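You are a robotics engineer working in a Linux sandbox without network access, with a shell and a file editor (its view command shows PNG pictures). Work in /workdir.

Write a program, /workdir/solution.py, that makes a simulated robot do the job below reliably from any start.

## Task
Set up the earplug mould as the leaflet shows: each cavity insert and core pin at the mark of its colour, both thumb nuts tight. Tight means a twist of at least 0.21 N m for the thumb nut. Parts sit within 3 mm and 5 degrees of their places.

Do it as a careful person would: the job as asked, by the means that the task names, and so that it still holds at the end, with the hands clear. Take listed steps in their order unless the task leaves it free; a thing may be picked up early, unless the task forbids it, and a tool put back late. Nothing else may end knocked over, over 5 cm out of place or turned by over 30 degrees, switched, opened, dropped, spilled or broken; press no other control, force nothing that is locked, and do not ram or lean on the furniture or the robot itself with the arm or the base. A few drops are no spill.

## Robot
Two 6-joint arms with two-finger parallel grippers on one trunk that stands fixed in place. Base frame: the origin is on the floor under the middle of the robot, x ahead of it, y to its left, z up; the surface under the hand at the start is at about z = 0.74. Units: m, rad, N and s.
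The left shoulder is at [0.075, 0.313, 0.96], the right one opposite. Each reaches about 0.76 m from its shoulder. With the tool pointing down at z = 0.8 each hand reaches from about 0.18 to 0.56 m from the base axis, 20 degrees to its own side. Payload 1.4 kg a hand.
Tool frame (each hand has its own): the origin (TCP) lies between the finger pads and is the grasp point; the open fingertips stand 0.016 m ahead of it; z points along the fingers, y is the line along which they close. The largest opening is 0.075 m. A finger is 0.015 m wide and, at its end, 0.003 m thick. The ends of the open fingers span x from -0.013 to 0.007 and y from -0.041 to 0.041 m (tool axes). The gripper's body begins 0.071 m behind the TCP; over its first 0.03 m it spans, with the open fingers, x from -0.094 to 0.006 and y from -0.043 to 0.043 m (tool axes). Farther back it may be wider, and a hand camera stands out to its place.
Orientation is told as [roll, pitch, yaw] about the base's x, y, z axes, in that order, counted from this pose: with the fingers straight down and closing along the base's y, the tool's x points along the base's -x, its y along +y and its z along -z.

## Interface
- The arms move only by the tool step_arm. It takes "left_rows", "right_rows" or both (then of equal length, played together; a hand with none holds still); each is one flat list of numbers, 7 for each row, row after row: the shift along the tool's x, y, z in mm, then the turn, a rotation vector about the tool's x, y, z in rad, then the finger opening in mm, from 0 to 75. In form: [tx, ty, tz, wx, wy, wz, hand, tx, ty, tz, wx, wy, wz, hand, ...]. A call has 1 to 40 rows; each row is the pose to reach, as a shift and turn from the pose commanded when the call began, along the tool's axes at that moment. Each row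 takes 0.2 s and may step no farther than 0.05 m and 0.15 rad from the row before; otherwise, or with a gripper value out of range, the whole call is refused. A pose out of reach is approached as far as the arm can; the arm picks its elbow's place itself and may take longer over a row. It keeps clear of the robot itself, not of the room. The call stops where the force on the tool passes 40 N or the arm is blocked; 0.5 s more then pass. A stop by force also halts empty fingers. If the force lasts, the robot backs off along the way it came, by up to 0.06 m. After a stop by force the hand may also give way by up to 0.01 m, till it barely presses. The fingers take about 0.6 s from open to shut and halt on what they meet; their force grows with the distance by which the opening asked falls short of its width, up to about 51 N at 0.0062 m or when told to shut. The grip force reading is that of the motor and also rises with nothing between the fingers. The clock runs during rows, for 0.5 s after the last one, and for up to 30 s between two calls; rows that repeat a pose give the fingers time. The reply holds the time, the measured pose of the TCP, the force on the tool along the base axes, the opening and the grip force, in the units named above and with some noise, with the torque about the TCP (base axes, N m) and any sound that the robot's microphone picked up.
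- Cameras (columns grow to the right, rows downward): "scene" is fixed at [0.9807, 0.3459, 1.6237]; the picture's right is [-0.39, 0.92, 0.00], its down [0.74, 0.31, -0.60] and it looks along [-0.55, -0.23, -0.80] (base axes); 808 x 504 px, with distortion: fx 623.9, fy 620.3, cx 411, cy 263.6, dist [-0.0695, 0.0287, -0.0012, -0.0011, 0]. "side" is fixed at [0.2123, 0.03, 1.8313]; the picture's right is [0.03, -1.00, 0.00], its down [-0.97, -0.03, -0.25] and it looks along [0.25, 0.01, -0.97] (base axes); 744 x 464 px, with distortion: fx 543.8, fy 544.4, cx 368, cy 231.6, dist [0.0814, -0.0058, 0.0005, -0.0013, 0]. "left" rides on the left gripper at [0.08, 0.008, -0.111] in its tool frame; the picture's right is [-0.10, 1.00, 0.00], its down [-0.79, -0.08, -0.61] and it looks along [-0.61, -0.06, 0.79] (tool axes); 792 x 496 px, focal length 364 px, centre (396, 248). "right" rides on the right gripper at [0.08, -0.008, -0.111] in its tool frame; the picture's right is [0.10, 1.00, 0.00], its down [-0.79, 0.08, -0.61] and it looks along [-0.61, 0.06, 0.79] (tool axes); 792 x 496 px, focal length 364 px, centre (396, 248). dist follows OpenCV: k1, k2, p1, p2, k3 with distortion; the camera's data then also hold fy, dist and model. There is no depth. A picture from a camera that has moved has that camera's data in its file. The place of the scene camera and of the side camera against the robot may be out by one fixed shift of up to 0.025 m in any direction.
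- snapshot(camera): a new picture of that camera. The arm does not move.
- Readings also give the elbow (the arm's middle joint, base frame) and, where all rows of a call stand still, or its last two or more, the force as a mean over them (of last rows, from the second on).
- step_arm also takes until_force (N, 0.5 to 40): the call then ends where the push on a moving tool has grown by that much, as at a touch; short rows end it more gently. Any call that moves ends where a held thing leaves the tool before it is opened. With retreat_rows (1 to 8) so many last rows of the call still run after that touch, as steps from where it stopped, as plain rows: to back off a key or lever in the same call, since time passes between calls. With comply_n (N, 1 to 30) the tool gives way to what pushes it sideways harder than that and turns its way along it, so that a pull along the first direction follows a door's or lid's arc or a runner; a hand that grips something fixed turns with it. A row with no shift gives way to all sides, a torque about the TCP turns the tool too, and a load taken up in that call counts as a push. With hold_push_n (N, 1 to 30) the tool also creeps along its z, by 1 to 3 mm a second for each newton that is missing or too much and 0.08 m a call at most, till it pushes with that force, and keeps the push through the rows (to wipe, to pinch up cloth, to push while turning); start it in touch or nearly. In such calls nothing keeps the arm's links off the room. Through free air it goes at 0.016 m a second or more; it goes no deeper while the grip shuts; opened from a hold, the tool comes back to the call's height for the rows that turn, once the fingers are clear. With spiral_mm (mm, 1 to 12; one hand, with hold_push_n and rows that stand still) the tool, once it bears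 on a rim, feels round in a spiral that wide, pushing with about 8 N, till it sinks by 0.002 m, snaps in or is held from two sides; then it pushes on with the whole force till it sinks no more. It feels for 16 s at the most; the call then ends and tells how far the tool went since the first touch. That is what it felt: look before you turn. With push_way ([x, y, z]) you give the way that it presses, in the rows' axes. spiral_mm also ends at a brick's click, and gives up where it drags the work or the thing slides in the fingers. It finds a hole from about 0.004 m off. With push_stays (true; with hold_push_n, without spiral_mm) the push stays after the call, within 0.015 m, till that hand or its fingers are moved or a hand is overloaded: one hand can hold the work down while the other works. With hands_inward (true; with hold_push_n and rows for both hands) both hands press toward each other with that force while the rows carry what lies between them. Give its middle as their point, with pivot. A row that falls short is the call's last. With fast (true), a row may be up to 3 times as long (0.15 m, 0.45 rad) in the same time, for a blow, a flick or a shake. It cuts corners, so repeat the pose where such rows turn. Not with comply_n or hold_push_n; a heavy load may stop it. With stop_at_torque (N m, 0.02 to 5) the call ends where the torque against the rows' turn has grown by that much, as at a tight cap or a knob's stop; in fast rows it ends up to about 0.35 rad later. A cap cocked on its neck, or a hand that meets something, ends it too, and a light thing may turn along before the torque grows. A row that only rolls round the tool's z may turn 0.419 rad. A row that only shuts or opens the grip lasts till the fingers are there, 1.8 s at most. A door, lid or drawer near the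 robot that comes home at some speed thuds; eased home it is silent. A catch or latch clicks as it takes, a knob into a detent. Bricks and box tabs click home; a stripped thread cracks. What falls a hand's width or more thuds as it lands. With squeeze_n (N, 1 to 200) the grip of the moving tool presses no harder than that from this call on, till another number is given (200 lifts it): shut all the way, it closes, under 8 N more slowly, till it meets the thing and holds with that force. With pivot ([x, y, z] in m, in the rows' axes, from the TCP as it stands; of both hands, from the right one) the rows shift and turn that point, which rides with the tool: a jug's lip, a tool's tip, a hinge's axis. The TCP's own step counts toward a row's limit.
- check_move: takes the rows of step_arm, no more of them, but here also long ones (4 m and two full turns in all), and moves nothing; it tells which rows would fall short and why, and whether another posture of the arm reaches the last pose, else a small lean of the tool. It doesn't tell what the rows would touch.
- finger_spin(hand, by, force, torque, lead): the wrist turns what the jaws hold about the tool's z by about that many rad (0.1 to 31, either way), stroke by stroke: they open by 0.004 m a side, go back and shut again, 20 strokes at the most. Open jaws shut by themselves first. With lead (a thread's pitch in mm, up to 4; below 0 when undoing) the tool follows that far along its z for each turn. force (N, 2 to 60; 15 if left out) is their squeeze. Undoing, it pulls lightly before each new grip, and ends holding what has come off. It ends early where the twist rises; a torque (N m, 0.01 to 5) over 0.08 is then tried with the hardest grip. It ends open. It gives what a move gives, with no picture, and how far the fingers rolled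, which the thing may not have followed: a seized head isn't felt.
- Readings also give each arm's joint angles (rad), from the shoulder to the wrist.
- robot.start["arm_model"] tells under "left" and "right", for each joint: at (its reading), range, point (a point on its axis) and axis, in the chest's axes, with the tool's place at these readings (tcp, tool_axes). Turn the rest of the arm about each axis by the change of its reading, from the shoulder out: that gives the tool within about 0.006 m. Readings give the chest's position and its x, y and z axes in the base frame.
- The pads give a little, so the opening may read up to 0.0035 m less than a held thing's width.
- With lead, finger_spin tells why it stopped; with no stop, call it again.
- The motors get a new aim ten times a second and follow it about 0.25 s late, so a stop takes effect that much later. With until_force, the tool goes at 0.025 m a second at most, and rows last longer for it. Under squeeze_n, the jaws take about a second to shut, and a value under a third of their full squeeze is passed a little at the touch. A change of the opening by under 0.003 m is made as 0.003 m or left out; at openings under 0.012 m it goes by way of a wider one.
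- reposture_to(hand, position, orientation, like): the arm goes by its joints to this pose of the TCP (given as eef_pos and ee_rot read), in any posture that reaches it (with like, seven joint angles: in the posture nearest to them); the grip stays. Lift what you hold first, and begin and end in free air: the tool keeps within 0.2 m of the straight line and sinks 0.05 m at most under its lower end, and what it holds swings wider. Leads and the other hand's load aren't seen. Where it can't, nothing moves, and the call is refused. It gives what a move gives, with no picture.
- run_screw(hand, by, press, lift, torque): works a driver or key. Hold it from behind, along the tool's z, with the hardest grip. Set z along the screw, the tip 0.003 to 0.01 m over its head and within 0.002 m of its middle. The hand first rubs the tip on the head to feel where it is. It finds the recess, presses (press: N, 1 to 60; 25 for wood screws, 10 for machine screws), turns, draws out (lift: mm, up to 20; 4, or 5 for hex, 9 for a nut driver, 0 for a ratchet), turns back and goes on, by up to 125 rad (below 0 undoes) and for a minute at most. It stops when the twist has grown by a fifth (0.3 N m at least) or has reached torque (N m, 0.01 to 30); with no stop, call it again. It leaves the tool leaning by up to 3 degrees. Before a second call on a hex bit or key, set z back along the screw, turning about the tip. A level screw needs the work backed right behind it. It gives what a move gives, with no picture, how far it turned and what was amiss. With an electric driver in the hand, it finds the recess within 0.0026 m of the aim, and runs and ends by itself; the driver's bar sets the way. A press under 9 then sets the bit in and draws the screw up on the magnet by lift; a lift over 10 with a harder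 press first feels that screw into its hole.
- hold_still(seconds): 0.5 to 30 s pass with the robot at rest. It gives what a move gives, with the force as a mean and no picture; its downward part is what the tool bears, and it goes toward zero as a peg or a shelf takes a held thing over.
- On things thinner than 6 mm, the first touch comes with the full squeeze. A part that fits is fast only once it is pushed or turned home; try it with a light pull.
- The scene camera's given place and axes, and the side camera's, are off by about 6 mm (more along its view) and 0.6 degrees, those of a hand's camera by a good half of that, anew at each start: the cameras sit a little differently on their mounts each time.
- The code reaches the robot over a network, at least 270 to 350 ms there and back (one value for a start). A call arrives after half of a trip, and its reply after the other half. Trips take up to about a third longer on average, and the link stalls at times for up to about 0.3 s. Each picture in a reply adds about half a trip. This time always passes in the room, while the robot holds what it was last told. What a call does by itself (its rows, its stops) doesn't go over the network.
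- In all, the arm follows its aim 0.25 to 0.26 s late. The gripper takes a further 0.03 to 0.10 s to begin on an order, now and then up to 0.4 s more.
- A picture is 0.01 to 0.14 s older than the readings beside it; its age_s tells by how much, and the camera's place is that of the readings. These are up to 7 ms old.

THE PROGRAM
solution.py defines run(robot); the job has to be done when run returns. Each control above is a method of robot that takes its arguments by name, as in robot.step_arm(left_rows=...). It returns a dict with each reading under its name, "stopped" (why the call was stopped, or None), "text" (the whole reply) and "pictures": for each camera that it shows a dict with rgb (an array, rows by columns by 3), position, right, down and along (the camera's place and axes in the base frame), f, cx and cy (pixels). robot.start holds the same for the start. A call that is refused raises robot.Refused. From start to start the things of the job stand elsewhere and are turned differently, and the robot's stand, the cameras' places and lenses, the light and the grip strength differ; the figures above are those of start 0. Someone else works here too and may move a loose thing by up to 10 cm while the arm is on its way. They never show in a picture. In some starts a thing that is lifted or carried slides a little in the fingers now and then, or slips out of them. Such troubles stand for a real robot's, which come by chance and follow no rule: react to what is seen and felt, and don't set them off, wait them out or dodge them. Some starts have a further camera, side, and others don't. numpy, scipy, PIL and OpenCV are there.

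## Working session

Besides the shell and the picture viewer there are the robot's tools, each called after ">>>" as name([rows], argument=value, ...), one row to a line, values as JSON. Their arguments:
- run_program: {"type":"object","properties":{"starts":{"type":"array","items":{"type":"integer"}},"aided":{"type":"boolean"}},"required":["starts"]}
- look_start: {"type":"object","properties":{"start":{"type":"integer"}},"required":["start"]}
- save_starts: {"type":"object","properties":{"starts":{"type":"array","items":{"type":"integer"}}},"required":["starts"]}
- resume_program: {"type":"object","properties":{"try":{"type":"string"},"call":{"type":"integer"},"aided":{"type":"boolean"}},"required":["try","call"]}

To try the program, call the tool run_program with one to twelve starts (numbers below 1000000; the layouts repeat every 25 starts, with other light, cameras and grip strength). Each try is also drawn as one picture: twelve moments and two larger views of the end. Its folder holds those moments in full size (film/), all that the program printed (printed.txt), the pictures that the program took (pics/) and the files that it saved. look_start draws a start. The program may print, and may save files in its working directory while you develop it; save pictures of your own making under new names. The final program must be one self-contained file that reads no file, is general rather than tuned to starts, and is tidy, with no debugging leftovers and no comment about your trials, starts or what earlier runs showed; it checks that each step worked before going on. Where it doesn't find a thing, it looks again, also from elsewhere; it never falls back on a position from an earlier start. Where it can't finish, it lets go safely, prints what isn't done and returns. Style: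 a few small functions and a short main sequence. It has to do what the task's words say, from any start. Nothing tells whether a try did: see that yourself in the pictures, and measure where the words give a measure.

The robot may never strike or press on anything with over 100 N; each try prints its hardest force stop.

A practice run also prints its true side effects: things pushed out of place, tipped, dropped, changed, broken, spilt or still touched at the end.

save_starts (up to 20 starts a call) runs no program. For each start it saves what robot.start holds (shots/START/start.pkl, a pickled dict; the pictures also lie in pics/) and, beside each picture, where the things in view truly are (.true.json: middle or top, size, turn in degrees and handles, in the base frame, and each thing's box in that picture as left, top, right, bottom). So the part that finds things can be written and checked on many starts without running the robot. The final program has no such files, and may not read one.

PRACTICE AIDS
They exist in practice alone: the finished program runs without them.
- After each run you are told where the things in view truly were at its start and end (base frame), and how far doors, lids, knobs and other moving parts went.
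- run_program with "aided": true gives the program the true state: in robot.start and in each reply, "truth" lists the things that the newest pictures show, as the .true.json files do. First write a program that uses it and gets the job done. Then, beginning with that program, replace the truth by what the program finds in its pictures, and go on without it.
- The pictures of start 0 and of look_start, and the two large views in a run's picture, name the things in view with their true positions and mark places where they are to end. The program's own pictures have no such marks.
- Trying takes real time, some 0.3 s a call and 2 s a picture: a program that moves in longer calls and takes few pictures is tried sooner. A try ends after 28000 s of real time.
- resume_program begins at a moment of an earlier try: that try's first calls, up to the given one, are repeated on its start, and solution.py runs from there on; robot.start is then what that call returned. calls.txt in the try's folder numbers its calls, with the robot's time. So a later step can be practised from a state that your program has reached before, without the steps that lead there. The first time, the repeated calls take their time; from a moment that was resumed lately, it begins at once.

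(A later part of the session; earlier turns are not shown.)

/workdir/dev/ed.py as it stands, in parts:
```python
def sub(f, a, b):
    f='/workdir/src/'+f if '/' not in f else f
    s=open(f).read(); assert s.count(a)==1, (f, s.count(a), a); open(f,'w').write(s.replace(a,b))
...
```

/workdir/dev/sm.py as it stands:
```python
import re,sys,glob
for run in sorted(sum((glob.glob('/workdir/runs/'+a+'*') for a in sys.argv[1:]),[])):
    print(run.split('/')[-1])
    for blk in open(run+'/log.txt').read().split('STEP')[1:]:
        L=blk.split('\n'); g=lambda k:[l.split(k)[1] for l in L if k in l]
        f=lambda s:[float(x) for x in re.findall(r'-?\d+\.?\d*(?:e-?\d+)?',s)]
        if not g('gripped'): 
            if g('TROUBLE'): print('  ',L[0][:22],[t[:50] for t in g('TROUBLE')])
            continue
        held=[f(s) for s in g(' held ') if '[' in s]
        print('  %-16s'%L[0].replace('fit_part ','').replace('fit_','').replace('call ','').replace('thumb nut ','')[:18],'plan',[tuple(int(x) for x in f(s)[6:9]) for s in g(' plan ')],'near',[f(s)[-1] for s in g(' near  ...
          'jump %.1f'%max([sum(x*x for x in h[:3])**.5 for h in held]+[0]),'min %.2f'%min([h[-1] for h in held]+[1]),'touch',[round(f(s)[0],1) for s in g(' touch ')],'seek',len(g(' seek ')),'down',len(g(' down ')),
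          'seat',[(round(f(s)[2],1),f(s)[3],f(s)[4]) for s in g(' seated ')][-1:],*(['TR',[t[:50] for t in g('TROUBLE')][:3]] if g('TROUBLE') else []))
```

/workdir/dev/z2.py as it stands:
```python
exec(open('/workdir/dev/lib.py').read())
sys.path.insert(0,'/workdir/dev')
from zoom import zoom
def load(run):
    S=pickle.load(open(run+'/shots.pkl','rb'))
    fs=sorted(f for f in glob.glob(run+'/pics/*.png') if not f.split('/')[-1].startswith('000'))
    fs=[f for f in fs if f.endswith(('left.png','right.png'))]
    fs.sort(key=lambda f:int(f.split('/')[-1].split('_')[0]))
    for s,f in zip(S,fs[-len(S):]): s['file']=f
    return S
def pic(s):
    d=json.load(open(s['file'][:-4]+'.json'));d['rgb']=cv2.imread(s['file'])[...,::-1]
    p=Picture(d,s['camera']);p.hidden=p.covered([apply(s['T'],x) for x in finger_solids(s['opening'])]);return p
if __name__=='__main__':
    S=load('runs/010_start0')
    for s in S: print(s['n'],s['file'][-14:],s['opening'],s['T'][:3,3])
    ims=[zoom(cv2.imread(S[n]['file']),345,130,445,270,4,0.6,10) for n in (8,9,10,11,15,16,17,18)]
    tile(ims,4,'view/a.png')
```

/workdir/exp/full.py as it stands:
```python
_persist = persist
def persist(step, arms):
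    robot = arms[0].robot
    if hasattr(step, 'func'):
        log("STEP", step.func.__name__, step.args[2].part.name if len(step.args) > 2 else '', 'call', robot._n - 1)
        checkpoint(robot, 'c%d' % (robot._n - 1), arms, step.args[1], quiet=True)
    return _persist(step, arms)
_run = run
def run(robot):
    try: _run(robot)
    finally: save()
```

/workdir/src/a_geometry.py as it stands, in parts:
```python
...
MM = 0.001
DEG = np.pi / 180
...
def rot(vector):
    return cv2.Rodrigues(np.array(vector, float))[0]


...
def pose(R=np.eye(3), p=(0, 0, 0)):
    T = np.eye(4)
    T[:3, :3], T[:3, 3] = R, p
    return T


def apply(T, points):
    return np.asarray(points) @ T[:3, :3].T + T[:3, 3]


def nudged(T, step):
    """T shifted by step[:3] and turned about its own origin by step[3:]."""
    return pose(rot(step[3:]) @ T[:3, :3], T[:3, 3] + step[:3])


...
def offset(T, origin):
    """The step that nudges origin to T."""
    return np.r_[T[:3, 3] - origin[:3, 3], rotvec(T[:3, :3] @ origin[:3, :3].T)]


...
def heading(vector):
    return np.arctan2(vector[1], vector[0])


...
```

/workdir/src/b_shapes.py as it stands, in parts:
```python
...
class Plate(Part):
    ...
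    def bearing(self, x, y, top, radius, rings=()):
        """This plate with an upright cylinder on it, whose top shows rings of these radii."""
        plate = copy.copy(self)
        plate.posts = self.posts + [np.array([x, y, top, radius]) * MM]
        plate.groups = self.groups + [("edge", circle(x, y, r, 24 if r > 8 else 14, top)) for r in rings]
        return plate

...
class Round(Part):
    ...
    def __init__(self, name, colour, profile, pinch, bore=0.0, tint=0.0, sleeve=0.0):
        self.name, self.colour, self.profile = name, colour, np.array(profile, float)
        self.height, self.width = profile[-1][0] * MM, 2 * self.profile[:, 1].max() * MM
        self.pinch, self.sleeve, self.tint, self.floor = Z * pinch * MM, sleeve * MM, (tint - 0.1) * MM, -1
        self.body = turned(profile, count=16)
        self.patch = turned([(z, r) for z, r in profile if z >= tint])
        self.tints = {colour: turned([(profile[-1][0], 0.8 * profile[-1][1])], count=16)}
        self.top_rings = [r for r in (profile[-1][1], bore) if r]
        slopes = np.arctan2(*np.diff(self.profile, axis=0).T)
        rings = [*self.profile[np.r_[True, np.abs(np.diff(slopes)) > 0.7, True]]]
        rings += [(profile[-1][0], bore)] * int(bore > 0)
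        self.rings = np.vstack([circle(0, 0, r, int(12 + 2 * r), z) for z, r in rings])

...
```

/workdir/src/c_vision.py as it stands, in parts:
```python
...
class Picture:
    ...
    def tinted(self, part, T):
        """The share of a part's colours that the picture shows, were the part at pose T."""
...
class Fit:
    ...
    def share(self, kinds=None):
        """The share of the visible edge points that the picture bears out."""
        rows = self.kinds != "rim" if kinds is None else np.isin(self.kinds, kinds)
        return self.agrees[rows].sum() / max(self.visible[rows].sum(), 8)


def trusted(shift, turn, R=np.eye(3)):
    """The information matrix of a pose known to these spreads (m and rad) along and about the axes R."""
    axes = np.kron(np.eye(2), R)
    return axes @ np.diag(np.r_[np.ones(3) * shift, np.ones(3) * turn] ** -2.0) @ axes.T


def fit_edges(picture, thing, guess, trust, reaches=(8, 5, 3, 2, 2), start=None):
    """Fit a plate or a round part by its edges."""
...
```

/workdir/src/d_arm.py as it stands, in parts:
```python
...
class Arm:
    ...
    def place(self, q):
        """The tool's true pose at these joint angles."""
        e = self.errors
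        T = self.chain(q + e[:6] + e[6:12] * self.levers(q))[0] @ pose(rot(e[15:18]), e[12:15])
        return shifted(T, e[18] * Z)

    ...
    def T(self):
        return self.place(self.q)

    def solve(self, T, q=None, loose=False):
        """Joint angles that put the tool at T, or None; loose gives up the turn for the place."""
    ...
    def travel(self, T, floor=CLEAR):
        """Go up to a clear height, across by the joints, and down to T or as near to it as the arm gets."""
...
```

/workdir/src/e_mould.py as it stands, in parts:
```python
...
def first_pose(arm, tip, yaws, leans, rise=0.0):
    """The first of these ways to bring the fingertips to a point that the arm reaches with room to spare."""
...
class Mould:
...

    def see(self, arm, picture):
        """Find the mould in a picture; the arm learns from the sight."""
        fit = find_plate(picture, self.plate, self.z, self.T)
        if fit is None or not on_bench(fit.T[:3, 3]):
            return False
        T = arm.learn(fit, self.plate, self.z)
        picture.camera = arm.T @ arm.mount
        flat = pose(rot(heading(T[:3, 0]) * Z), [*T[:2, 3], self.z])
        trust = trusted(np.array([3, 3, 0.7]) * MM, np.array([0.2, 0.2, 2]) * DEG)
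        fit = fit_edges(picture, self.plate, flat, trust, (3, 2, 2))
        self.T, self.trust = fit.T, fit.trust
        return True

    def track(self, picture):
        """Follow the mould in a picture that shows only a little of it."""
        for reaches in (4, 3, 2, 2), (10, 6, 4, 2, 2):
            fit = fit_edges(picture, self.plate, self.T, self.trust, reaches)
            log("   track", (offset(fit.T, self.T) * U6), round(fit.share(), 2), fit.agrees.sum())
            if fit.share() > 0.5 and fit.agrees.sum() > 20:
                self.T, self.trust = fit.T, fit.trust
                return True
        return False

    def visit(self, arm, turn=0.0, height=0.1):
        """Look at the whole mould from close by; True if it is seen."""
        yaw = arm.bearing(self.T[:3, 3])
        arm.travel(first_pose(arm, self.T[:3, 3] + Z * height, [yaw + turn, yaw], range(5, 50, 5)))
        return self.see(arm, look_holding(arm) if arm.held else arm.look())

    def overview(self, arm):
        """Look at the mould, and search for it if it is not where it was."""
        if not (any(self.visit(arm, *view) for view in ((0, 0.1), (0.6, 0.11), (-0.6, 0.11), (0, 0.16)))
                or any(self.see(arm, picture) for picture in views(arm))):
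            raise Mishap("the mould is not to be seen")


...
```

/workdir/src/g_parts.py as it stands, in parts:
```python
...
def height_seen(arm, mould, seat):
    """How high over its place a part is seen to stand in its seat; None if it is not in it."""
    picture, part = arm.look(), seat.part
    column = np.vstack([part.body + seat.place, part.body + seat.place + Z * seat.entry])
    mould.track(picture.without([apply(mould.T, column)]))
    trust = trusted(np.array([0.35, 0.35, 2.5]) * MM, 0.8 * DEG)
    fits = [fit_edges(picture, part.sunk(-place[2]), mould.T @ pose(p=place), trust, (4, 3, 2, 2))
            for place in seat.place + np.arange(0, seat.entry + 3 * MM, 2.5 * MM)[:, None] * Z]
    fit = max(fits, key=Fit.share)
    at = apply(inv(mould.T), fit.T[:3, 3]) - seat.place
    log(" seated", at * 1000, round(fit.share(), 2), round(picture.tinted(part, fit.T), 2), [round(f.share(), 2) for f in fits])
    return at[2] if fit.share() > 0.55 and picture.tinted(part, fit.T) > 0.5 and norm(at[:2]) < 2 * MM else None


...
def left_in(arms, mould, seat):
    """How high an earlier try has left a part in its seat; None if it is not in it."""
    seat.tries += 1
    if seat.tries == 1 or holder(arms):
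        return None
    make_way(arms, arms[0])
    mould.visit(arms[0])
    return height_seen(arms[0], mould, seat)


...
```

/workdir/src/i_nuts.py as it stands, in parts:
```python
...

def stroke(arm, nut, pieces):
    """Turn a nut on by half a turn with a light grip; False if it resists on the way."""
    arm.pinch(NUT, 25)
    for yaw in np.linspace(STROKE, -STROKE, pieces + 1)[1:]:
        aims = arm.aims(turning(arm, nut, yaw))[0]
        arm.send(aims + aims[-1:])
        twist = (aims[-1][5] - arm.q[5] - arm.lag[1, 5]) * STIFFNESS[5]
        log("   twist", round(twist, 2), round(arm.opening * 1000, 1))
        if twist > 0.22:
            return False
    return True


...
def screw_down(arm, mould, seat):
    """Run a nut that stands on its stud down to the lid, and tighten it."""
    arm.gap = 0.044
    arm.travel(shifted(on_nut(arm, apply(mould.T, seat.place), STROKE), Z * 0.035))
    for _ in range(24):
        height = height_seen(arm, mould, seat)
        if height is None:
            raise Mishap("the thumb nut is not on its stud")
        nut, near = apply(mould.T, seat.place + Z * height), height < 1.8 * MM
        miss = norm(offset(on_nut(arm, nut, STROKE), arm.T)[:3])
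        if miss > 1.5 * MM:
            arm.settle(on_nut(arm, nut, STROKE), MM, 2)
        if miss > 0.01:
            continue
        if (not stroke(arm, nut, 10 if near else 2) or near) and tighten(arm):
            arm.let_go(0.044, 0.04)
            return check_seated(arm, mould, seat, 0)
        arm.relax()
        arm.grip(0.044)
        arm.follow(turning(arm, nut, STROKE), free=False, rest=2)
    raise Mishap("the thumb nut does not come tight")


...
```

>>> run_program(starts=[26,33])

```text
start 26: the program ran to its end; ended at 1737 s after 981 calls; force stops 0; side effects: none; picture: runs/043_start26/film.png
truly, at the start (base frame, m): mould bolster middle [0.47, -0.013, 0.773], turned 40.0 degrees; cavity insert middle [0.459, 0.212, 0.758], turned -86.0 degrees; core pin middle [0.58, 0.204, 0.764], turned -86.0 degrees; cavity insert middle [0.453, 0.308, 0.758], turned -86.0 degrees; core pin middle [0.535, 0.201, 0.764], turned -86.0 degrees; cavity insert middle [0.462, 0.165, 0.758], turned -86.0 degrees; core pin middle [0.575, 0.284, 0.764], turned -86.0 degrees; cavity insert middle [0.456, 0.26, 0.758], turned -86.0 degrees; core pin middle [0.53, 0.281, 0.764], turned -86.0 degrees; mould lid plate middle [0.569, -0.244, 0.761], turned -91.0 degrees; filling nozzle middle [0.469, -0.242, 0.76], turned -91.0 degrees; thumb nut middle [0.47, -0.182, 0.752], turned -91.0 degrees; thumb nut middle [0.443, -0.333, 0.752], turned 15.0 degrees; plate tray middle [0.519, -0.243, 0.748], turned -91.0 degrees; insert tray middle [0.513, 0.24, 0.754], turned -86.0 degrees
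truly, at the end (base frame, m): mould bolster middle [0.361, -0.089, 0.773], turned 45.0 degrees; cavity insert middle [0.329, -0.124, 0.768], turned -131.0 degrees; core pin middle [0.58, 0.204, 0.764], turned -86.0 degrees; cavity insert middle [0.351, -0.102, 0.768], turned 160.0 degrees; core pin middle [0.535, 0.201, 0.764], turned -86.0 degrees; cavity insert middle [0.374, -0.079, 0.768], turned -178.0 degrees; core pin middle [0.575, 0.284, 0.764], turned -86.0 degrees; cavity insert middle [0.397, -0.056, 0.768], turned -47.0 degrees; core pin middle [0.53, 0.281, 0.764], turned -86.0 degrees; mould lid plate middle [0.358, -0.086, 0.787], turned 45.0 degrees; filling nozzle middle [0.468, -0.241, 0.76], turned -91.0 degrees; thumb nut middle [0.299, -0.385, 0.748], turned 56.0 degrees; thumb nut middle [0.296, -0.148, 0.806], turned 99.0 degrees; plate tray middle [0.518, -0.243, 0.748], turned -91.0 degrees; insert tray middle [0.513, 0.24, 0.754], turned -86.0 degrees
trouble: the right arm stopped in row 2 (right hand): the arm was blocked; the commanded pose is now the measured one
trouble: the thumb nut is not on its stud
trouble: the thumb nut does not go in
trouble: the thumb nut does not go in
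trouble: the thumb nut does not go in
trouble: the thumb nut does not go in
trouble: the thumb nut does not go in
not done: first thumb nut, second thumb nut, green pin, blue pin, red pin, purple pin, nozzle

start 33: the program ran to its end; ended at 1648 s after 826 calls; force stops 0; side effects: none; picture: runs/043_start33/film.png
truly, at the start (base frame, m): mould bolster middle [0.505, -0.093, 0.773], turned -16.0 degrees; cavity insert middle [0.457, 0.09, 0.758], turned -83.0 degrees; core pin middle [0.578, 0.088, 0.764], turned -83.0 degrees; cavity insert middle [0.446, 0.186, 0.758], turned -83.0 degrees; core pin middle [0.533, 0.083, 0.764], turned -83.0 degrees; cavity insert middle [0.463, 0.042, 0.758], turned -83.0 degrees; core pin middle [0.569, 0.167, 0.764], turned -83.0 degrees; cavity insert middle [0.452, 0.138, 0.758], turned -83.0 degrees; core pin middle [0.524, 0.162, 0.764], turned -83.0 degrees; mould lid plate middle [0.533, -0.355, 0.761], turned -91.0 degrees; filling nozzle middle [0.433, -0.354, 0.76], turned -91.0 degrees; thumb nut middle [0.433, -0.294, 0.752], turned -91.0 degrees; thumb nut middle [0.482, -0.516, 0.748], turned -114.0 degrees; plate tray middle [0.483, -0.354, 0.748], turned -91.0 degrees; insert tray middle [0.509, 0.12, 0.754], turned -83.0 degrees
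truly, at the end (base frame, m): mould bolster middle [0.39, -0.054, 0.773], turned -26.0 degrees; cavity insert middle [0.346, -0.035, 0.768], turned -154.0 degrees; core pin middle [0.347, -0.035, 0.788], turned 155.0 degrees; cavity insert middle [0.375, -0.049, 0.768], turned -57.0 degrees; core pin middle [0.375, -0.049, 0.788], turned -35.0 degrees; cavity insert middle [0.404, -0.063, 0.768], turned -52.0 degrees; core pin middle [0.404, -0.063, 0.788], turned -108.0 degrees; cavity insert middle [0.433, -0.077, 0.768], turned -127.0 degrees; core pin middle [0.433, -0.077, 0.788], turned -43.0 degrees; mould lid plate middle [0.392, -0.051, 0.787], turned -26.0 degrees; filling nozzle middle [0.4, -0.035, 0.798], turned -13.0 degrees; thumb nut middle [0.313, -0.012, 0.8], turned -68.0 degrees; thumb nut middle [0.471, -0.089, 0.8], turned -82.0 degrees; plate tray middle [0.483, -0.355, 0.748], turned -91.0 degrees; insert tray middle [0.509, 0.121, 0.754], turned -83.0 degrees
thumb nut tight: the wrist reads 0.52 N m
thumb nut tight: the wrist reads 0.44 N m
trouble: the nozzle is not down in its place
the mould is set up
```

```bash
cd /workdir && python3 dev/sm.py 043; grep -n "STEP fit_nut" runs/043_start26/log.txt; awk '/STEP fit_nut/{f=1} f' runs/043_start26/log.txt | grep -v "track\|blob\| held\| at " | head -70 | cut -c1-190
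```

```text
043_start26
    bring_near  call 25 [' the right arm stopped in row 2 (right hand): the ']
   green insert 61 plan [(9, 0, 15), (7, 0, 15)] near [0.86] open [22.3] jump 0.4 min 0.91 touch [-3.2] seek 2 down 2 seat [(0.5, 0.93, 1.0)]
   blue insert 98  plan [(10, 0, 15)] near [0.84] open [22.7] jump 2.5 min 0.92 touch [-5.4] seek 1 down 2 seat [(0.5, 0.97, 1.0)]
   red insert 135  plan [(35, 0, 15)] near [0.91] open [22.5] jump 0.4 min 0.92 touch [-1.7] seek 2 down 2 seat [(0.5, 0.92, 1.0)]
   purple insert 176 plan [(41, 0, 15)] near [0.91] open [22.5] jump 0.4 min 0.88 touch [-2.1] seek 2 down 2 seat [(0.7, 0.82, 1.0)]
   lid lid 213     plan [] near [0.99] open [56.0] jump 0.1 min 0.64 touch [] seek 1 down 2 seat [(-0.9, 0.98, 1.0)]
   nut 242         plan [(44, 0, 0), (11, -25, 0), (68, -50, 0), (68, 25, 0)] near [0.85] open [26.5] jump 1.4 min 0.78 touch [-5.8, 8.1, 8.6, 8.7, 8.9, 6.9, 6.7, 7.0, 7.1, 8.8, 8.7, 8.6, 8.6, 8.4, 8.5, 8.5, 8.3, 7.5, 8.3, 8.7, 8.9] seek 144 down 4 seat [(0.0, 0.0, 0.0)] TR [' the thumb nut is not on its stud', ' the thumb nut does not go in', ' the thumb nut does not go in']
043_start33
   green insert 55 plan [(5, 0, 30)] near [0.91] open [22.7] jump 1.2 min 0.82 touch [-4.8] seek 1 down 1 seat [(0.3, 0.92, 1.0)]
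   blue insert 89  plan [(6, 0, 10)] near [0.84] open [22.7] jump 0.2 min 0.74 touch [-5.0] seek 1 down 2 seat [(0.9, 0.86, 1.0)]
   red insert 122  plan [(31, 0, 15), (7, -50, 15)] near [0.77] open [23.0] jump 1.9 min 0.83 touch [-2.3] seek 2 down 2 seat [(0.9, 0.78, 1.0)]
   purple insert 167 plan [(33, 0, 20)] near [0.82] open [22.7] jump 0.3 min 0.90 touch [-2.3] seek 2 down 2 seat [(0.5, 0.96, 1.0)]
   lid lid 204     plan [] near [1.0] open [56.0] jump 5.4 min 0.79 touch [] seek 1 down 3 seat [(-0.9, 0.99, 1.0)]
   nut 243         plan [(13, 0, 0)] near [0.94] open [26.9] jump 0.5 min 0.94 touch [-2.3] seek 2 down 2 seat [(0.9, 0.86, 1.0)]
   nut 416         plan [(69, 0, 10)] near [0.91] open [26.9] jump 0.3 min 0.93 touch [-1.7] seek 2 down 2 seat [(-3.0, 0.8, 1.0)]
   green pin 623   plan [(12, 25, 25)] near [0.98] open [14.3] jump 1.8 min 0.97 touch [-5.0] seek 1 down 1 seat [(-0.7, 1.0, 1.0)]
   blue pin 662    plan [(26, 0, 25)] near [0.98] open [14.3] jump 1.3 min 0.93 touch [-3.5] seek 2 down 1 seat [(-0.4, 0.92, 1.0)]
   red pin 698     plan [(11, 0, 25)] near [0.94] open [14.6] jump 0.5 min 0.94 touch [-5.7] seek 1 down 2 seat [(0.7, 0.92, 1.0)]
   purple pin 737  plan [(77, 0, 25)] near [0.96] open [14.6] jump 0.5 min 0.96 touch [-5.1] seek 1 down 3 seat [(0.3, 0.92, 1.0)]
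   nozzle 770      plan [(61, 0, 25)] near [0.96] open [18.8] jump 0.1 min 0.91 touch [-3.1] seek 2 down 3 seat [(0.4, 0.96, 0.62)] TR [' the nozzle is not down in its place']
212:[80] STEP fit_nut thumb nut call 242
[80] STEP fit_nut thumb nut call 242
[81]   plan thumb nut [ 440.29 -336.61  743.88] [0. 0. 1.] clear 44.9 turn 0 slant 0 [ 0.  0. -1.]
[83]   near thumb nut [ 442.06 -334.92  743.04] [0. 0. 1.] 0.8
[84]   near thumb nut [ 441.85 -334.79  744.  ] [0.01 0.01 1.  ] 0.8
[85]   near thumb nut [ 441.92 -334.78  744.08] [0.01 0.01 1.  ] 0.83
[85]   gripped 0.0265
[86]   place clear 0.012957998240977188 turn 49.99266970058377 view 205 slant 1.0363330798485892
[87]    learn 11 0.8 [-0.62 -0.01  0.36  0.41 -0.82 -0.17] [-0.04 -5.14  1.21 14.02  9.34 18.73]
[90]    trim 4 [0.18 0.11 0.  ]
[91]   touch -5.791797934838616
[91]    seek [-0.19  0.17 -5.79] 1.5
[91]    down 0.8705875209039189 0.6610307804793331
[93]  seated [0.02 0.12 7.5 ] 0.83 1.0 [np.float64(0.51), np.float64(0.46), np.float64(0.71), np.float64(0.7), np.float64(0.77), np.float64(0.83), np.float64(0.51)]
[94]  seated [-0.07  0.21  7.6 ] 0.86 0.94 [np.float64(0.51), np.float64(0.47), np.float64(0.84), np.float64(0.86), np.float64(0.86), np.float64(0.71), np.float64(0.49)]
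[95]  seated [0.01 0.08 7.77] 0.77 0.56 [np.float64(0.47), np.float64(0.53), np.float64(0.61), np.float64(0.66), np.float64(0.77), np.float64(0.42), np.float64(0.49)]
[95]   gripped 0.0272
[95]    twist 0.08 27.0
[95]    twist 0.1 27.0
[96]  seated [-0.03  0.04  7.28] 0.84 0.56 [np.float64(0.48), np.float64(0.52), np.float64(0.78), np.float64(0.83), np.float64(0.84), np.float64(0.43), np.float64(0.47)]
[96]   gripped 0.0272
[96]    twist 0.08 27.2
[96]    twist 0.1 27.2
[97]  seated [-0.03  0.13  6.4 ] 0.8 0.44 [np.float64(0.51), np.float64(0.52), np.float64(0.8), np.float64(0.8), np.float64(0.8), np.float64(0.38), np.float64(0.47)]
[97] TROUBLE the thumb nut is not on its stud
[98]    learn 12 0.9 [-1.09  0.71 -2.62 -0.6   0.12  0.23] [-0.09 -2.9  -0.03 15.82  9.88 19.54]
[99]  seated [-0. -0.  0.] 0.0 0.0 [np.float64(0.0), np.float64(0.0), np.float64(0.0), np.float64(0.0), np.float64(0.0), np.float64(0.0), np.float64(0.0)]
[100]   plan thumb nut [ 470.64 -184.96  737.59] [0. 0. 1.] clear 11.3 turn -25 slant 0 [ 0.  0. -1.]
[102]   near thumb nut [ 468.71 -183.74  743.  ] [0. 0. 1.] 0.91
[103]   near thumb nut [ 468.71 -183.64  743.  ] [0. 0. 1.] 0.86
[104]   near thumb nut [ 468.58 -183.14  743.12] [0.01 0.   1.  ] 0.92
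[104]   gripped 0.0266
[105]   place clear 0.013045162576420261 turn 49.99923911880406 view 212 slant 0.764283544429629
[106]    learn 13 0.9 [ 0.89 -1.33  1.06  0.4   0.   -0.24] [-0.1  -2.46  1.76 18.18  8.1  16.6 ]
[109]    trim 11 [4.79 0.13 0.11]
[110]   touch 8.120911144791293
[110]    seek [ 0.03 -0.37  8.12] 1.5
[110]    seek [-0.22 -0.06  8.29] 1.7
[110]    seek [-0.23 -0.02  8.29] 1.9
[110]    seek [-0.09 -0.83  8.38] 2.0
[110]    seek [-0.   -0.1   8.29] 2.4
[110]    seek [-1.44 -0.12  8.49] 2.3
[110]    seek [ 0.32 -0.28  8.27] 2.6
[110]    seek [-0.45  0.28  8.35] 2.9
[110]    seek [-0.19 -0.94  8.49] 3.1
[110]    seek [0.3  0.1  8.31] 3.5
[113]    trim 11 [5.93 0.51 0.12]
[114]   touch 8.57136062084395
[114]    seek [-1.09 -0.2   8.57] 1.5
[114]    seek [-0.95 -0.21  8.64] 1.9
[114]    seek [-0.9  -0.    8.61] 2.3
[114]    seek [-0.87 -0.49  8.67] 2.7
[114]    seek [-0.61  0.19  8.68] 3.2
[114]    seek [-2.12 -0.52  8.9 ] 3.1
[114]    seek [-0.43 -0.58  8.67] 3.7
[114]    seek [-0.46  0.48  8.53] 4.0
[114]    seek [-0.61 -1.08  8.74] 4.0
[114]    seek [-0.13  0.02  8.58] 4.0
[117]    trim 11 [4.81 0.2  0.11]
[118]   touch 8.712138482031044
[118]    seek [ 0.43 -0.56  8.71] 1.5
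[118]    seek [ 0.01 -0.42  8.8 ] 1.8
[118]    seek [ 0.12 -0.41  8.86] 2.2
[118]    seek [ 0.03 -1.3   8.99] 2.3
[118]    seek [ 0.31 -0.29  8.85] 2.8
[118]    seek [-1.27 -0.18  9.01] 3.0
[118]    seek [ 0.8  -0.66  8.84] 3.3
[118]    seek [ 0.05 -0.03  8.89] 3.9
[118]    seek [-0.1  -1.45  9.09] 4.0
[118]    seek [ 0.8  -0.18  8.84] 4.0
[121]    trim 11 [5.34 0.28 0.12]
```

```bash
cd /workdir && cat dev/v.py; grep -n "seated\|TROUBLE\|STEP fit_n" runs/043_start33/log.txt | tail -42 | sed 's/np.float64//g' | cut -c1-150; python3 dev/v.py 043_start26 0,0,792,496,8,2 97 99
```

```text
# v.py run n1 n2 ... : crops round the fingers
__name__='x'
exec(open('/workdir/dev/z2.py').read())
import glob
run=glob.glob('/workdir/runs/'+sys.argv[1]+'*')[0]
S=load(run)
box=[int(v) for v in sys.argv[2].split(',')]
x0,y0,x1,y1,k,cols=box[0],box[1],box[2],box[3],box[4]/10,box[5]
ims=[]
for n in sys.argv[3:]:
    im=zoom(cv2.imread(S[int(n)]['file']),x0,y0,x1,y1,k,0.7,0); cv2.putText(im,n,(4,16),0,0.6,(0,255,255),1); ims.append(im)
tile(ims,min(cols,len(ims)),'/workdir/view/a.png')
191:[72]  seated [0.06 0.24 0.48] 0.96 1.0 [(0.96), (0.96), (0.47), (0.42), (0.39), (0.44)]
213:[81]  seated [-0.51 -0.51 -0.86] 0.99 1.0 [(0.99), (0.99), (0.84), (0.36), (0.37), (0.31), (0.29), (0.17), (0.18), (0.15), (0.11)]
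214:[81] STEP fit_nut thumb nut call 243
249:[94]  seated [-0.47  0.01  7.54] 0.8 1.0 [(0.52), (0.75), (0.77), (0.8), (0.76), (0.54), (0.51)]
251:[95]  seated [-0.13  0.01  8.26] 0.84 1.0 [(0.48), (0.43), (0.84), (0.84), (0.84), (0.84), (0.44)]
253:[96]  seated [-0.11  0.12  8.43] 0.89 1.0 [(0.48), (0.55), (0.55), (0.89), (0.89), (0.84), (0.52)]
258:[97]  seated [-0.06  0.08  8.07] 0.87 1.0 [(0.43), (0.53), (0.85), (0.86), (0.87), (0.85), (0.53)]
263:[98]  seated [-0.23  0.1   6.95] 0.91 1.0 [(0.48), (0.51), (0.91), (0.9), (0.9), (0.47), (0.48)]
268:[99]  seated [-0.35 -0.11  6.15] 0.9 1.0 [(0.46), (0.51), (0.9), (0.9), (0.89), (0.4), (0.48)]
273:[100]  seated [-0.21 -0.12  5.78] 0.82 1.0 [(0.47), (0.78), (0.82), (0.8), (0.82), (0.48), (0.57)]
278:[101]  seated [-0.15 -0.12  5.41] 0.82 1.0 [(0.52), (0.82), (0.82), (0.79), (0.4), (0.44), (0.49)]
283:[102]  seated [-0.12 -0.09  4.76] 0.87 1.0 [(0.48), (0.84), (0.85), (0.87), (0.38), (0.4), (0.56)]
288:[103]  seated [-0.16  0.06  4.  ] 0.9 1.0 [(0.45), (0.9), (0.9), (0.82), (0.41), (0.53), (0.47)]
293:[104]  seated [-0.16 -0.02  3.2 ] 0.85 1.0 [(0.54), (0.85), (0.85), (0.62), (0.36), (0.44), (0.52)]
298:[105]  seated [-0.23  0.07  2.48] 0.91 1.0 [(0.87), (0.89), (0.91), (0.4), (0.43), (0.48), (0.51)]
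303:[106]  seated [-0.17 -0.    2.19] 0.85 1.0 [(0.85), (0.84), (0.85), (0.45), (0.4), (0.52), (0.53)]
308:[107]  seated [-0.32 -0.12  1.15] 0.87 1.0 [(0.87), (0.87), (0.87), (0.39), (0.45), (0.61), (0.53)]
332:[108]  seated [-0.19 -0.06  0.75] 0.9 1.0 [(0.87), (0.89), (0.9), (0.44), (0.48), (0.48), (0.4)]
340:[109]  seated [-0.29 -0.2   0.88] 0.86 1.0 [(0.86), (0.86), (0.85), (0.56), (0.47), (0.45), (0.41)]
341:[109] STEP fit_nut thumb nut call 416
376:[123]  seated [-0.23  0.24  7.59] 0.9 1.0 [(0.32), (0.51), (0.9), (0.9), (0.9), (0.38), (0.48)]
378:[124]  seated [-0.09 -0.01  8.22] 0.88 1.0 [(0.58), (0.4), (0.85), (0.84), (0.86), (0.88), (0.43)]
380:[125]  seated [-0.24 -0.06  7.98] 0.93 0.94 [(0.45), (0.47), (0.57), (0.92), (0.93), (0.65), (0.44)]
385:[126]  seated [-0.26 -0.24  6.8 ] 0.9 0.88 [(0.47), (0.44), (0.9), (0.9), (0.9), (0.37), (0.48)]
390:[127]  seated [-0.4  -0.09  5.49] 0.86 0.94 [(0.41), (0.57), (0.86), (0.85), (0.43), (0.47), (0.45)]
396:[128]  seated [-0.64 -0.59  4.46] 0.92 0.94 [(0.46), (0.91), (0.92), (0.92), (0.46), (0.44), (0.44)]
401:[129]  seated [-0.63 -0.47  3.52] 0.9 0.88 [(0.55), (0.9), (0.9), (0.44), (0.29), (0.44), (0.44)]
406:[130]  seated [-0.75 -0.52  2.04] 0.92 0.88 [(0.55), (0.92), (0.92), (0.49), (0.45), (0.41), (0.38)]
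411:[131]  seated [-0.75 -0.39  1.7 ] 0.93 0.94 [(0.91), (0.92), (0.93), (0.48), (0.44), (0.45), (0.49)]
426:[132]  seated [-0.77 -0.4   0.92] 0.92 1.0 [(0.92), (0.91), (0.74), (0.45), (0.46), (0.48), (0.46)]
441:[133]  seated [-0.81 -0.52  0.17] 0.93 0.94 [(0.93), (0.92), (0.47), (0.4), (0.44), (0.45), (0.34)]
456:[134]  seated [-0.96 -0.42 -0.97] 0.89 0.94 [(0.89), (0.89), (0.37), (0.5), (0.47), (0.46), (0.33)]
471:[135]  seated [-0.72 -0.36 -1.31] 0.84 0.94 [(0.77), (0.84), (0.4), (0.39), (0.47), (0.51), (0.43)]
486:[136]  seated [-0.79 -0.57 -2.46] 0.82 1.0 [(0.82), (0.46), (0.38), (0.47), (0.43), (0.38), (0.33)]
506:[137]  seated [-0.26 -0.46 -3.  ] 0.8 1.0 [(0.8), (0.77), (0.4), (0.42), (0.48), (0.4), (0.38)]
544:[150]  seated [ 0.23 -0.04 -0.69] 1.0 1.0 [(1.0), (0.86), (0.53), (0.33), (0.33), (0.25), (0.25), (0.2), (0.14), (0.14)]
580:[163]  seated [ 0.16 -0.04 -0.42] 0.92 1.0 [(0.89), (0.92), (0.51), (0.47), (0.39), (0.45), (0.47), (0.27), (0.24), (0.24)]
626:[177]  seated [0.18 0.09 0.68] 0.92 1.0 [(0.92), (0.92), (0.54), (0.54), (0.37), (0.35), (0.37), (0.31), (0.21), (0.21)]
661:[190]  seated [ 0.18 -0.18  0.27] 0.92 1.0 [(0.89), (0.92), (0.51), (0.39), (0.41), (0.39), (0.33), (0.41), (0.27), (0.25)]
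699:[204]  seated [ 0.3   0.15 -0.14] 0.96 0.5 [(0.96), (0.95), (0.53), (0.45), (0.4)]
700:[204] TROUBLE the nozzle is not down in its place
703:[206]  seated [ 0.23 -0.05  0.39] 0.96 0.62 [(0.94), (0.96), (0.95), (0.72), (0.67)]
```

View /workdir/view/a.png

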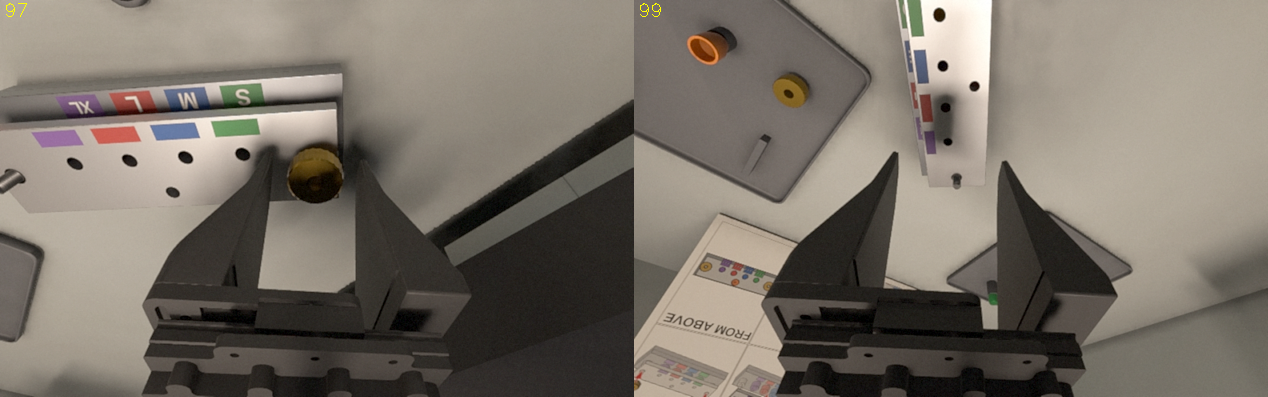

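```bash
cd /workdir && sed -n 374,506p runs/043_start33/log.txt | grep "track\|tighten\|gripped" | sed 's/np.float64//g' | cut -c1-150;  python3 dev/v.py 043_start33 0,0,792,496,8,2 126 136
```

```text
[123]    track [0.63 0.43 0.82 0.04 0.1  0.07] 1.0 119
[124]    track [-0.04  0.16  0.02  0.05  0.14  0.05] 1.0 67
[125]    track [-0.06  0.18  0.11 -0.03  0.13 -0.02] 0.73 49
[125]   gripped 0.0272
[126]    track [-0.11  0.02  0.29 -0.18 -0.68  0.67] 0.61 36
[126]   gripped 0.0272
[127]    track [-0.01 -0.66  0.08 -0.04 -0.11 -0.25] 0.69 40
[127]   gripped 0.0272
[128]    track [ 0.55  0.37  0.39 -0.17 -0.37  0.31] 0.47 32
[128]    track [ 0.32 -0.26  0.63 -0.25 -0.18  1.  ] 0.61 33
[128]   gripped 0.0272
[129]    track [ 0.33 -0.59  0.1   0.13 -0.36 -0.06] 0.63 36
[129]   gripped 0.0269
[130]    track [-0.1  -0.55 -0.27 -0.27 -0.79  0.09] 0.68 33
[130]   gripped 0.0266
[131]    track [ 0.31  0.41  0.39  0.1   0.23 -0.33] 0.73 40
[131]   gripped 0.0266
[131]   gripped 0.0263
[131]    tighten 51.3 0.08
[132]    track [ 0.04 -0.32  0.1  -0.03 -0.22  0.09] 0.74 41
[132]   gripped 0.0269
[132]   gripped 0.0263
[132]    tighten 50.9 0.08
[133]    track [ 0.02 -0.4   0.16 -0.37 -0.09  0.12] 0.69 35
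[133]   gripped 0.0272
[133]   gripped 0.0263
[133]    tighten 51.8 0.09
[134]    track [ 0.34 -0.16 -0.54 -0.15 -0.43 -0.12] 0.64 36
[134]   gripped 0.0272
[134]   gripped 0.0263
[134]    tighten 56.6 0.05
[135]    track [ 0.02 -0.31 -0.2  -0.19 -0.35  0.22] 0.72 34
[135]   gripped 0.0272
[135]   gripped 0.0263
[135]    tighten 52.0 0.05
[136]    track [ 0.01 -0.2   0.11 -0.08 -0.09 -0.01] 0.76 36
[136]   gripped 0.0269
[136]   gripped 0.0263
[136]    tighten 30.4 0.39
[136]    tighten 20.2 0.4
[136]    tighten 19.0 0.41
[136]    tighten 16.1 0.43
[136]    tighten 15.9 0.44
[136]    tighten 14.0 0.45
[137]    track [-1.34  1.24 -1.62  1.35 -0.2  -0.44] 0.57 77
```

View /workdir/view/a.png

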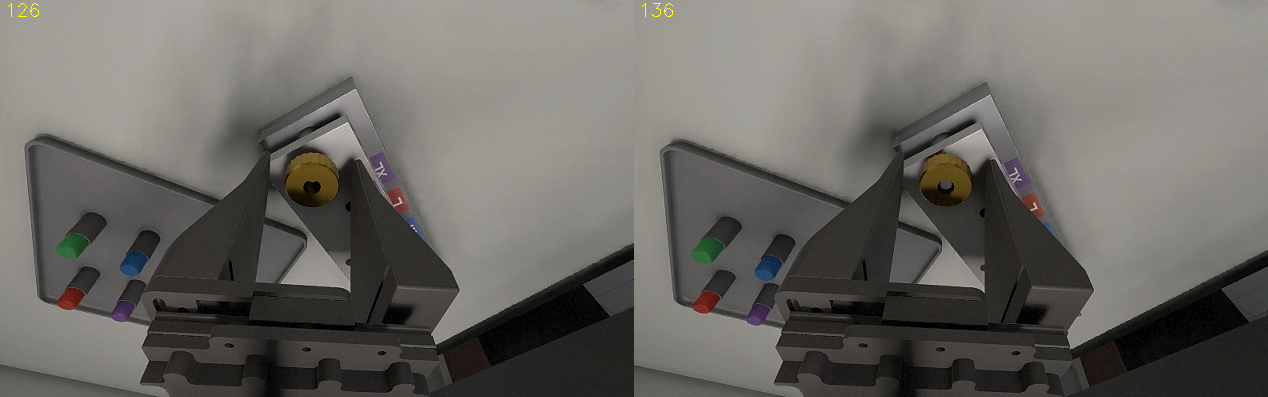

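```bash
cd /workdir && python3 - <<'EOF'
exec(open('/workdir/dev/ed.py').read())
sub('b_shapes.py','0.8 * profile[-1][1]','0.88 * profile[-1][1]')
sub('e_mould.py','''        flat = pose(rot(heading(T[:3, 0]) * Z), [*T[:2, 3], self.z])
''','')
sub('e_mould.py','fit_edges(picture, self.plate, flat, trust, (3, 2, 2))','fit_edges(picture, self.plate, self.levelled(T), trust, (3, 2, 2))')
sub('e_mould.py','''    def see(self, arm, picture):''','''    def levelled(self, T):
        return pose(rot(heading(T[:3, 0]) * Z), [*T[:2, 3], self.z])

    def see(self, arm, picture):''')
sub('e_mould.py','''        for reaches in (4, 3, 2, 2), (10, 6, 4, 2, 2):
            fit = fit_edges(picture, self.plate, self.T, self.trust, reaches)
''','''        anchor = trusted(np.array([1, 1, 2 * MM]), np.array([0.7 * DEG, 0.7 * DEG, 1]))
        guess = nudged(self.T, np.linalg.solve(self.trust + anchor, anchor @ offset(self.levelled(self.T), self.T)))
        for reaches in (4, 3, 2, 2), (10, 6, 4, 2, 2):
            fit = fit_edges(picture, self.plate, guess, self.trust + anchor, reaches)
''')
sub('e_mould.py','''    def visit(self, arm, turn=0.0, height=0.1):
        """Look at the whole mould from close by; True if it is seen."""
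        yaw = arm.bearing(self.T[:3, 3])
        arm.travel(first_pose(arm, self.T[:3, 3] + Z * height, [yaw + turn, yaw], range(5, 50, 5)))
''','''    def visit(self, arm, place, turn=0.0):
        """Look at the mould with the fingertips at a place over it; True if it is seen."""
        tip = apply(self.T, place)
        arm.travel(first_pose(arm, tip, arm.bearing(tip) + np.array([turn, 0]), range(5, 50, 5)))
''')
sub('e_mould.py','''any(self.visit(arm, *view) for view in ((0, 0.1), (0.6, 0.11), (-0.6, 0.11), (0, 0.16)))''',
'''any(self.visit(arm, Z * z, turn) for z, turn in ((0.1, 0), (0.11, 0.6), (0.11, -0.6), (0.16, 0)))''')
sub('g_parts.py','''    mould.visit(arms[0])
''','''    for place in Z * 0.11, [*seat.place[:2], 0.065]:
        mould.visit(arms[0], place)
''')
sub('g_parts.py','picture.tinted(part, fit.T) > 0.5','picture.tinted(part, fit.T) > 0.2')
sub('g_parts.py',', [round(f.share(), 2) for f in fits])',')')
sub('i_nuts.py','''def stroke(arm, nut, pieces):''','''def stroke(arm, nut):''')
sub('i_nuts.py','pieces + 1)[1:]','9)[1:]')
sub('i_nuts.py','''        nut, near = apply(mould.T, seat.place + Z * height), height < 1.8 * MM
''','''        nut = apply(mould.T, seat.place + Z * height)
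''')
sub('i_nuts.py','(not stroke(arm, nut, 10 if near else 2) or near)','(not stroke(arm, nut) or height < MM)')
EOF
dev/build.sh exp/full.py
```

```text
(no output)
```

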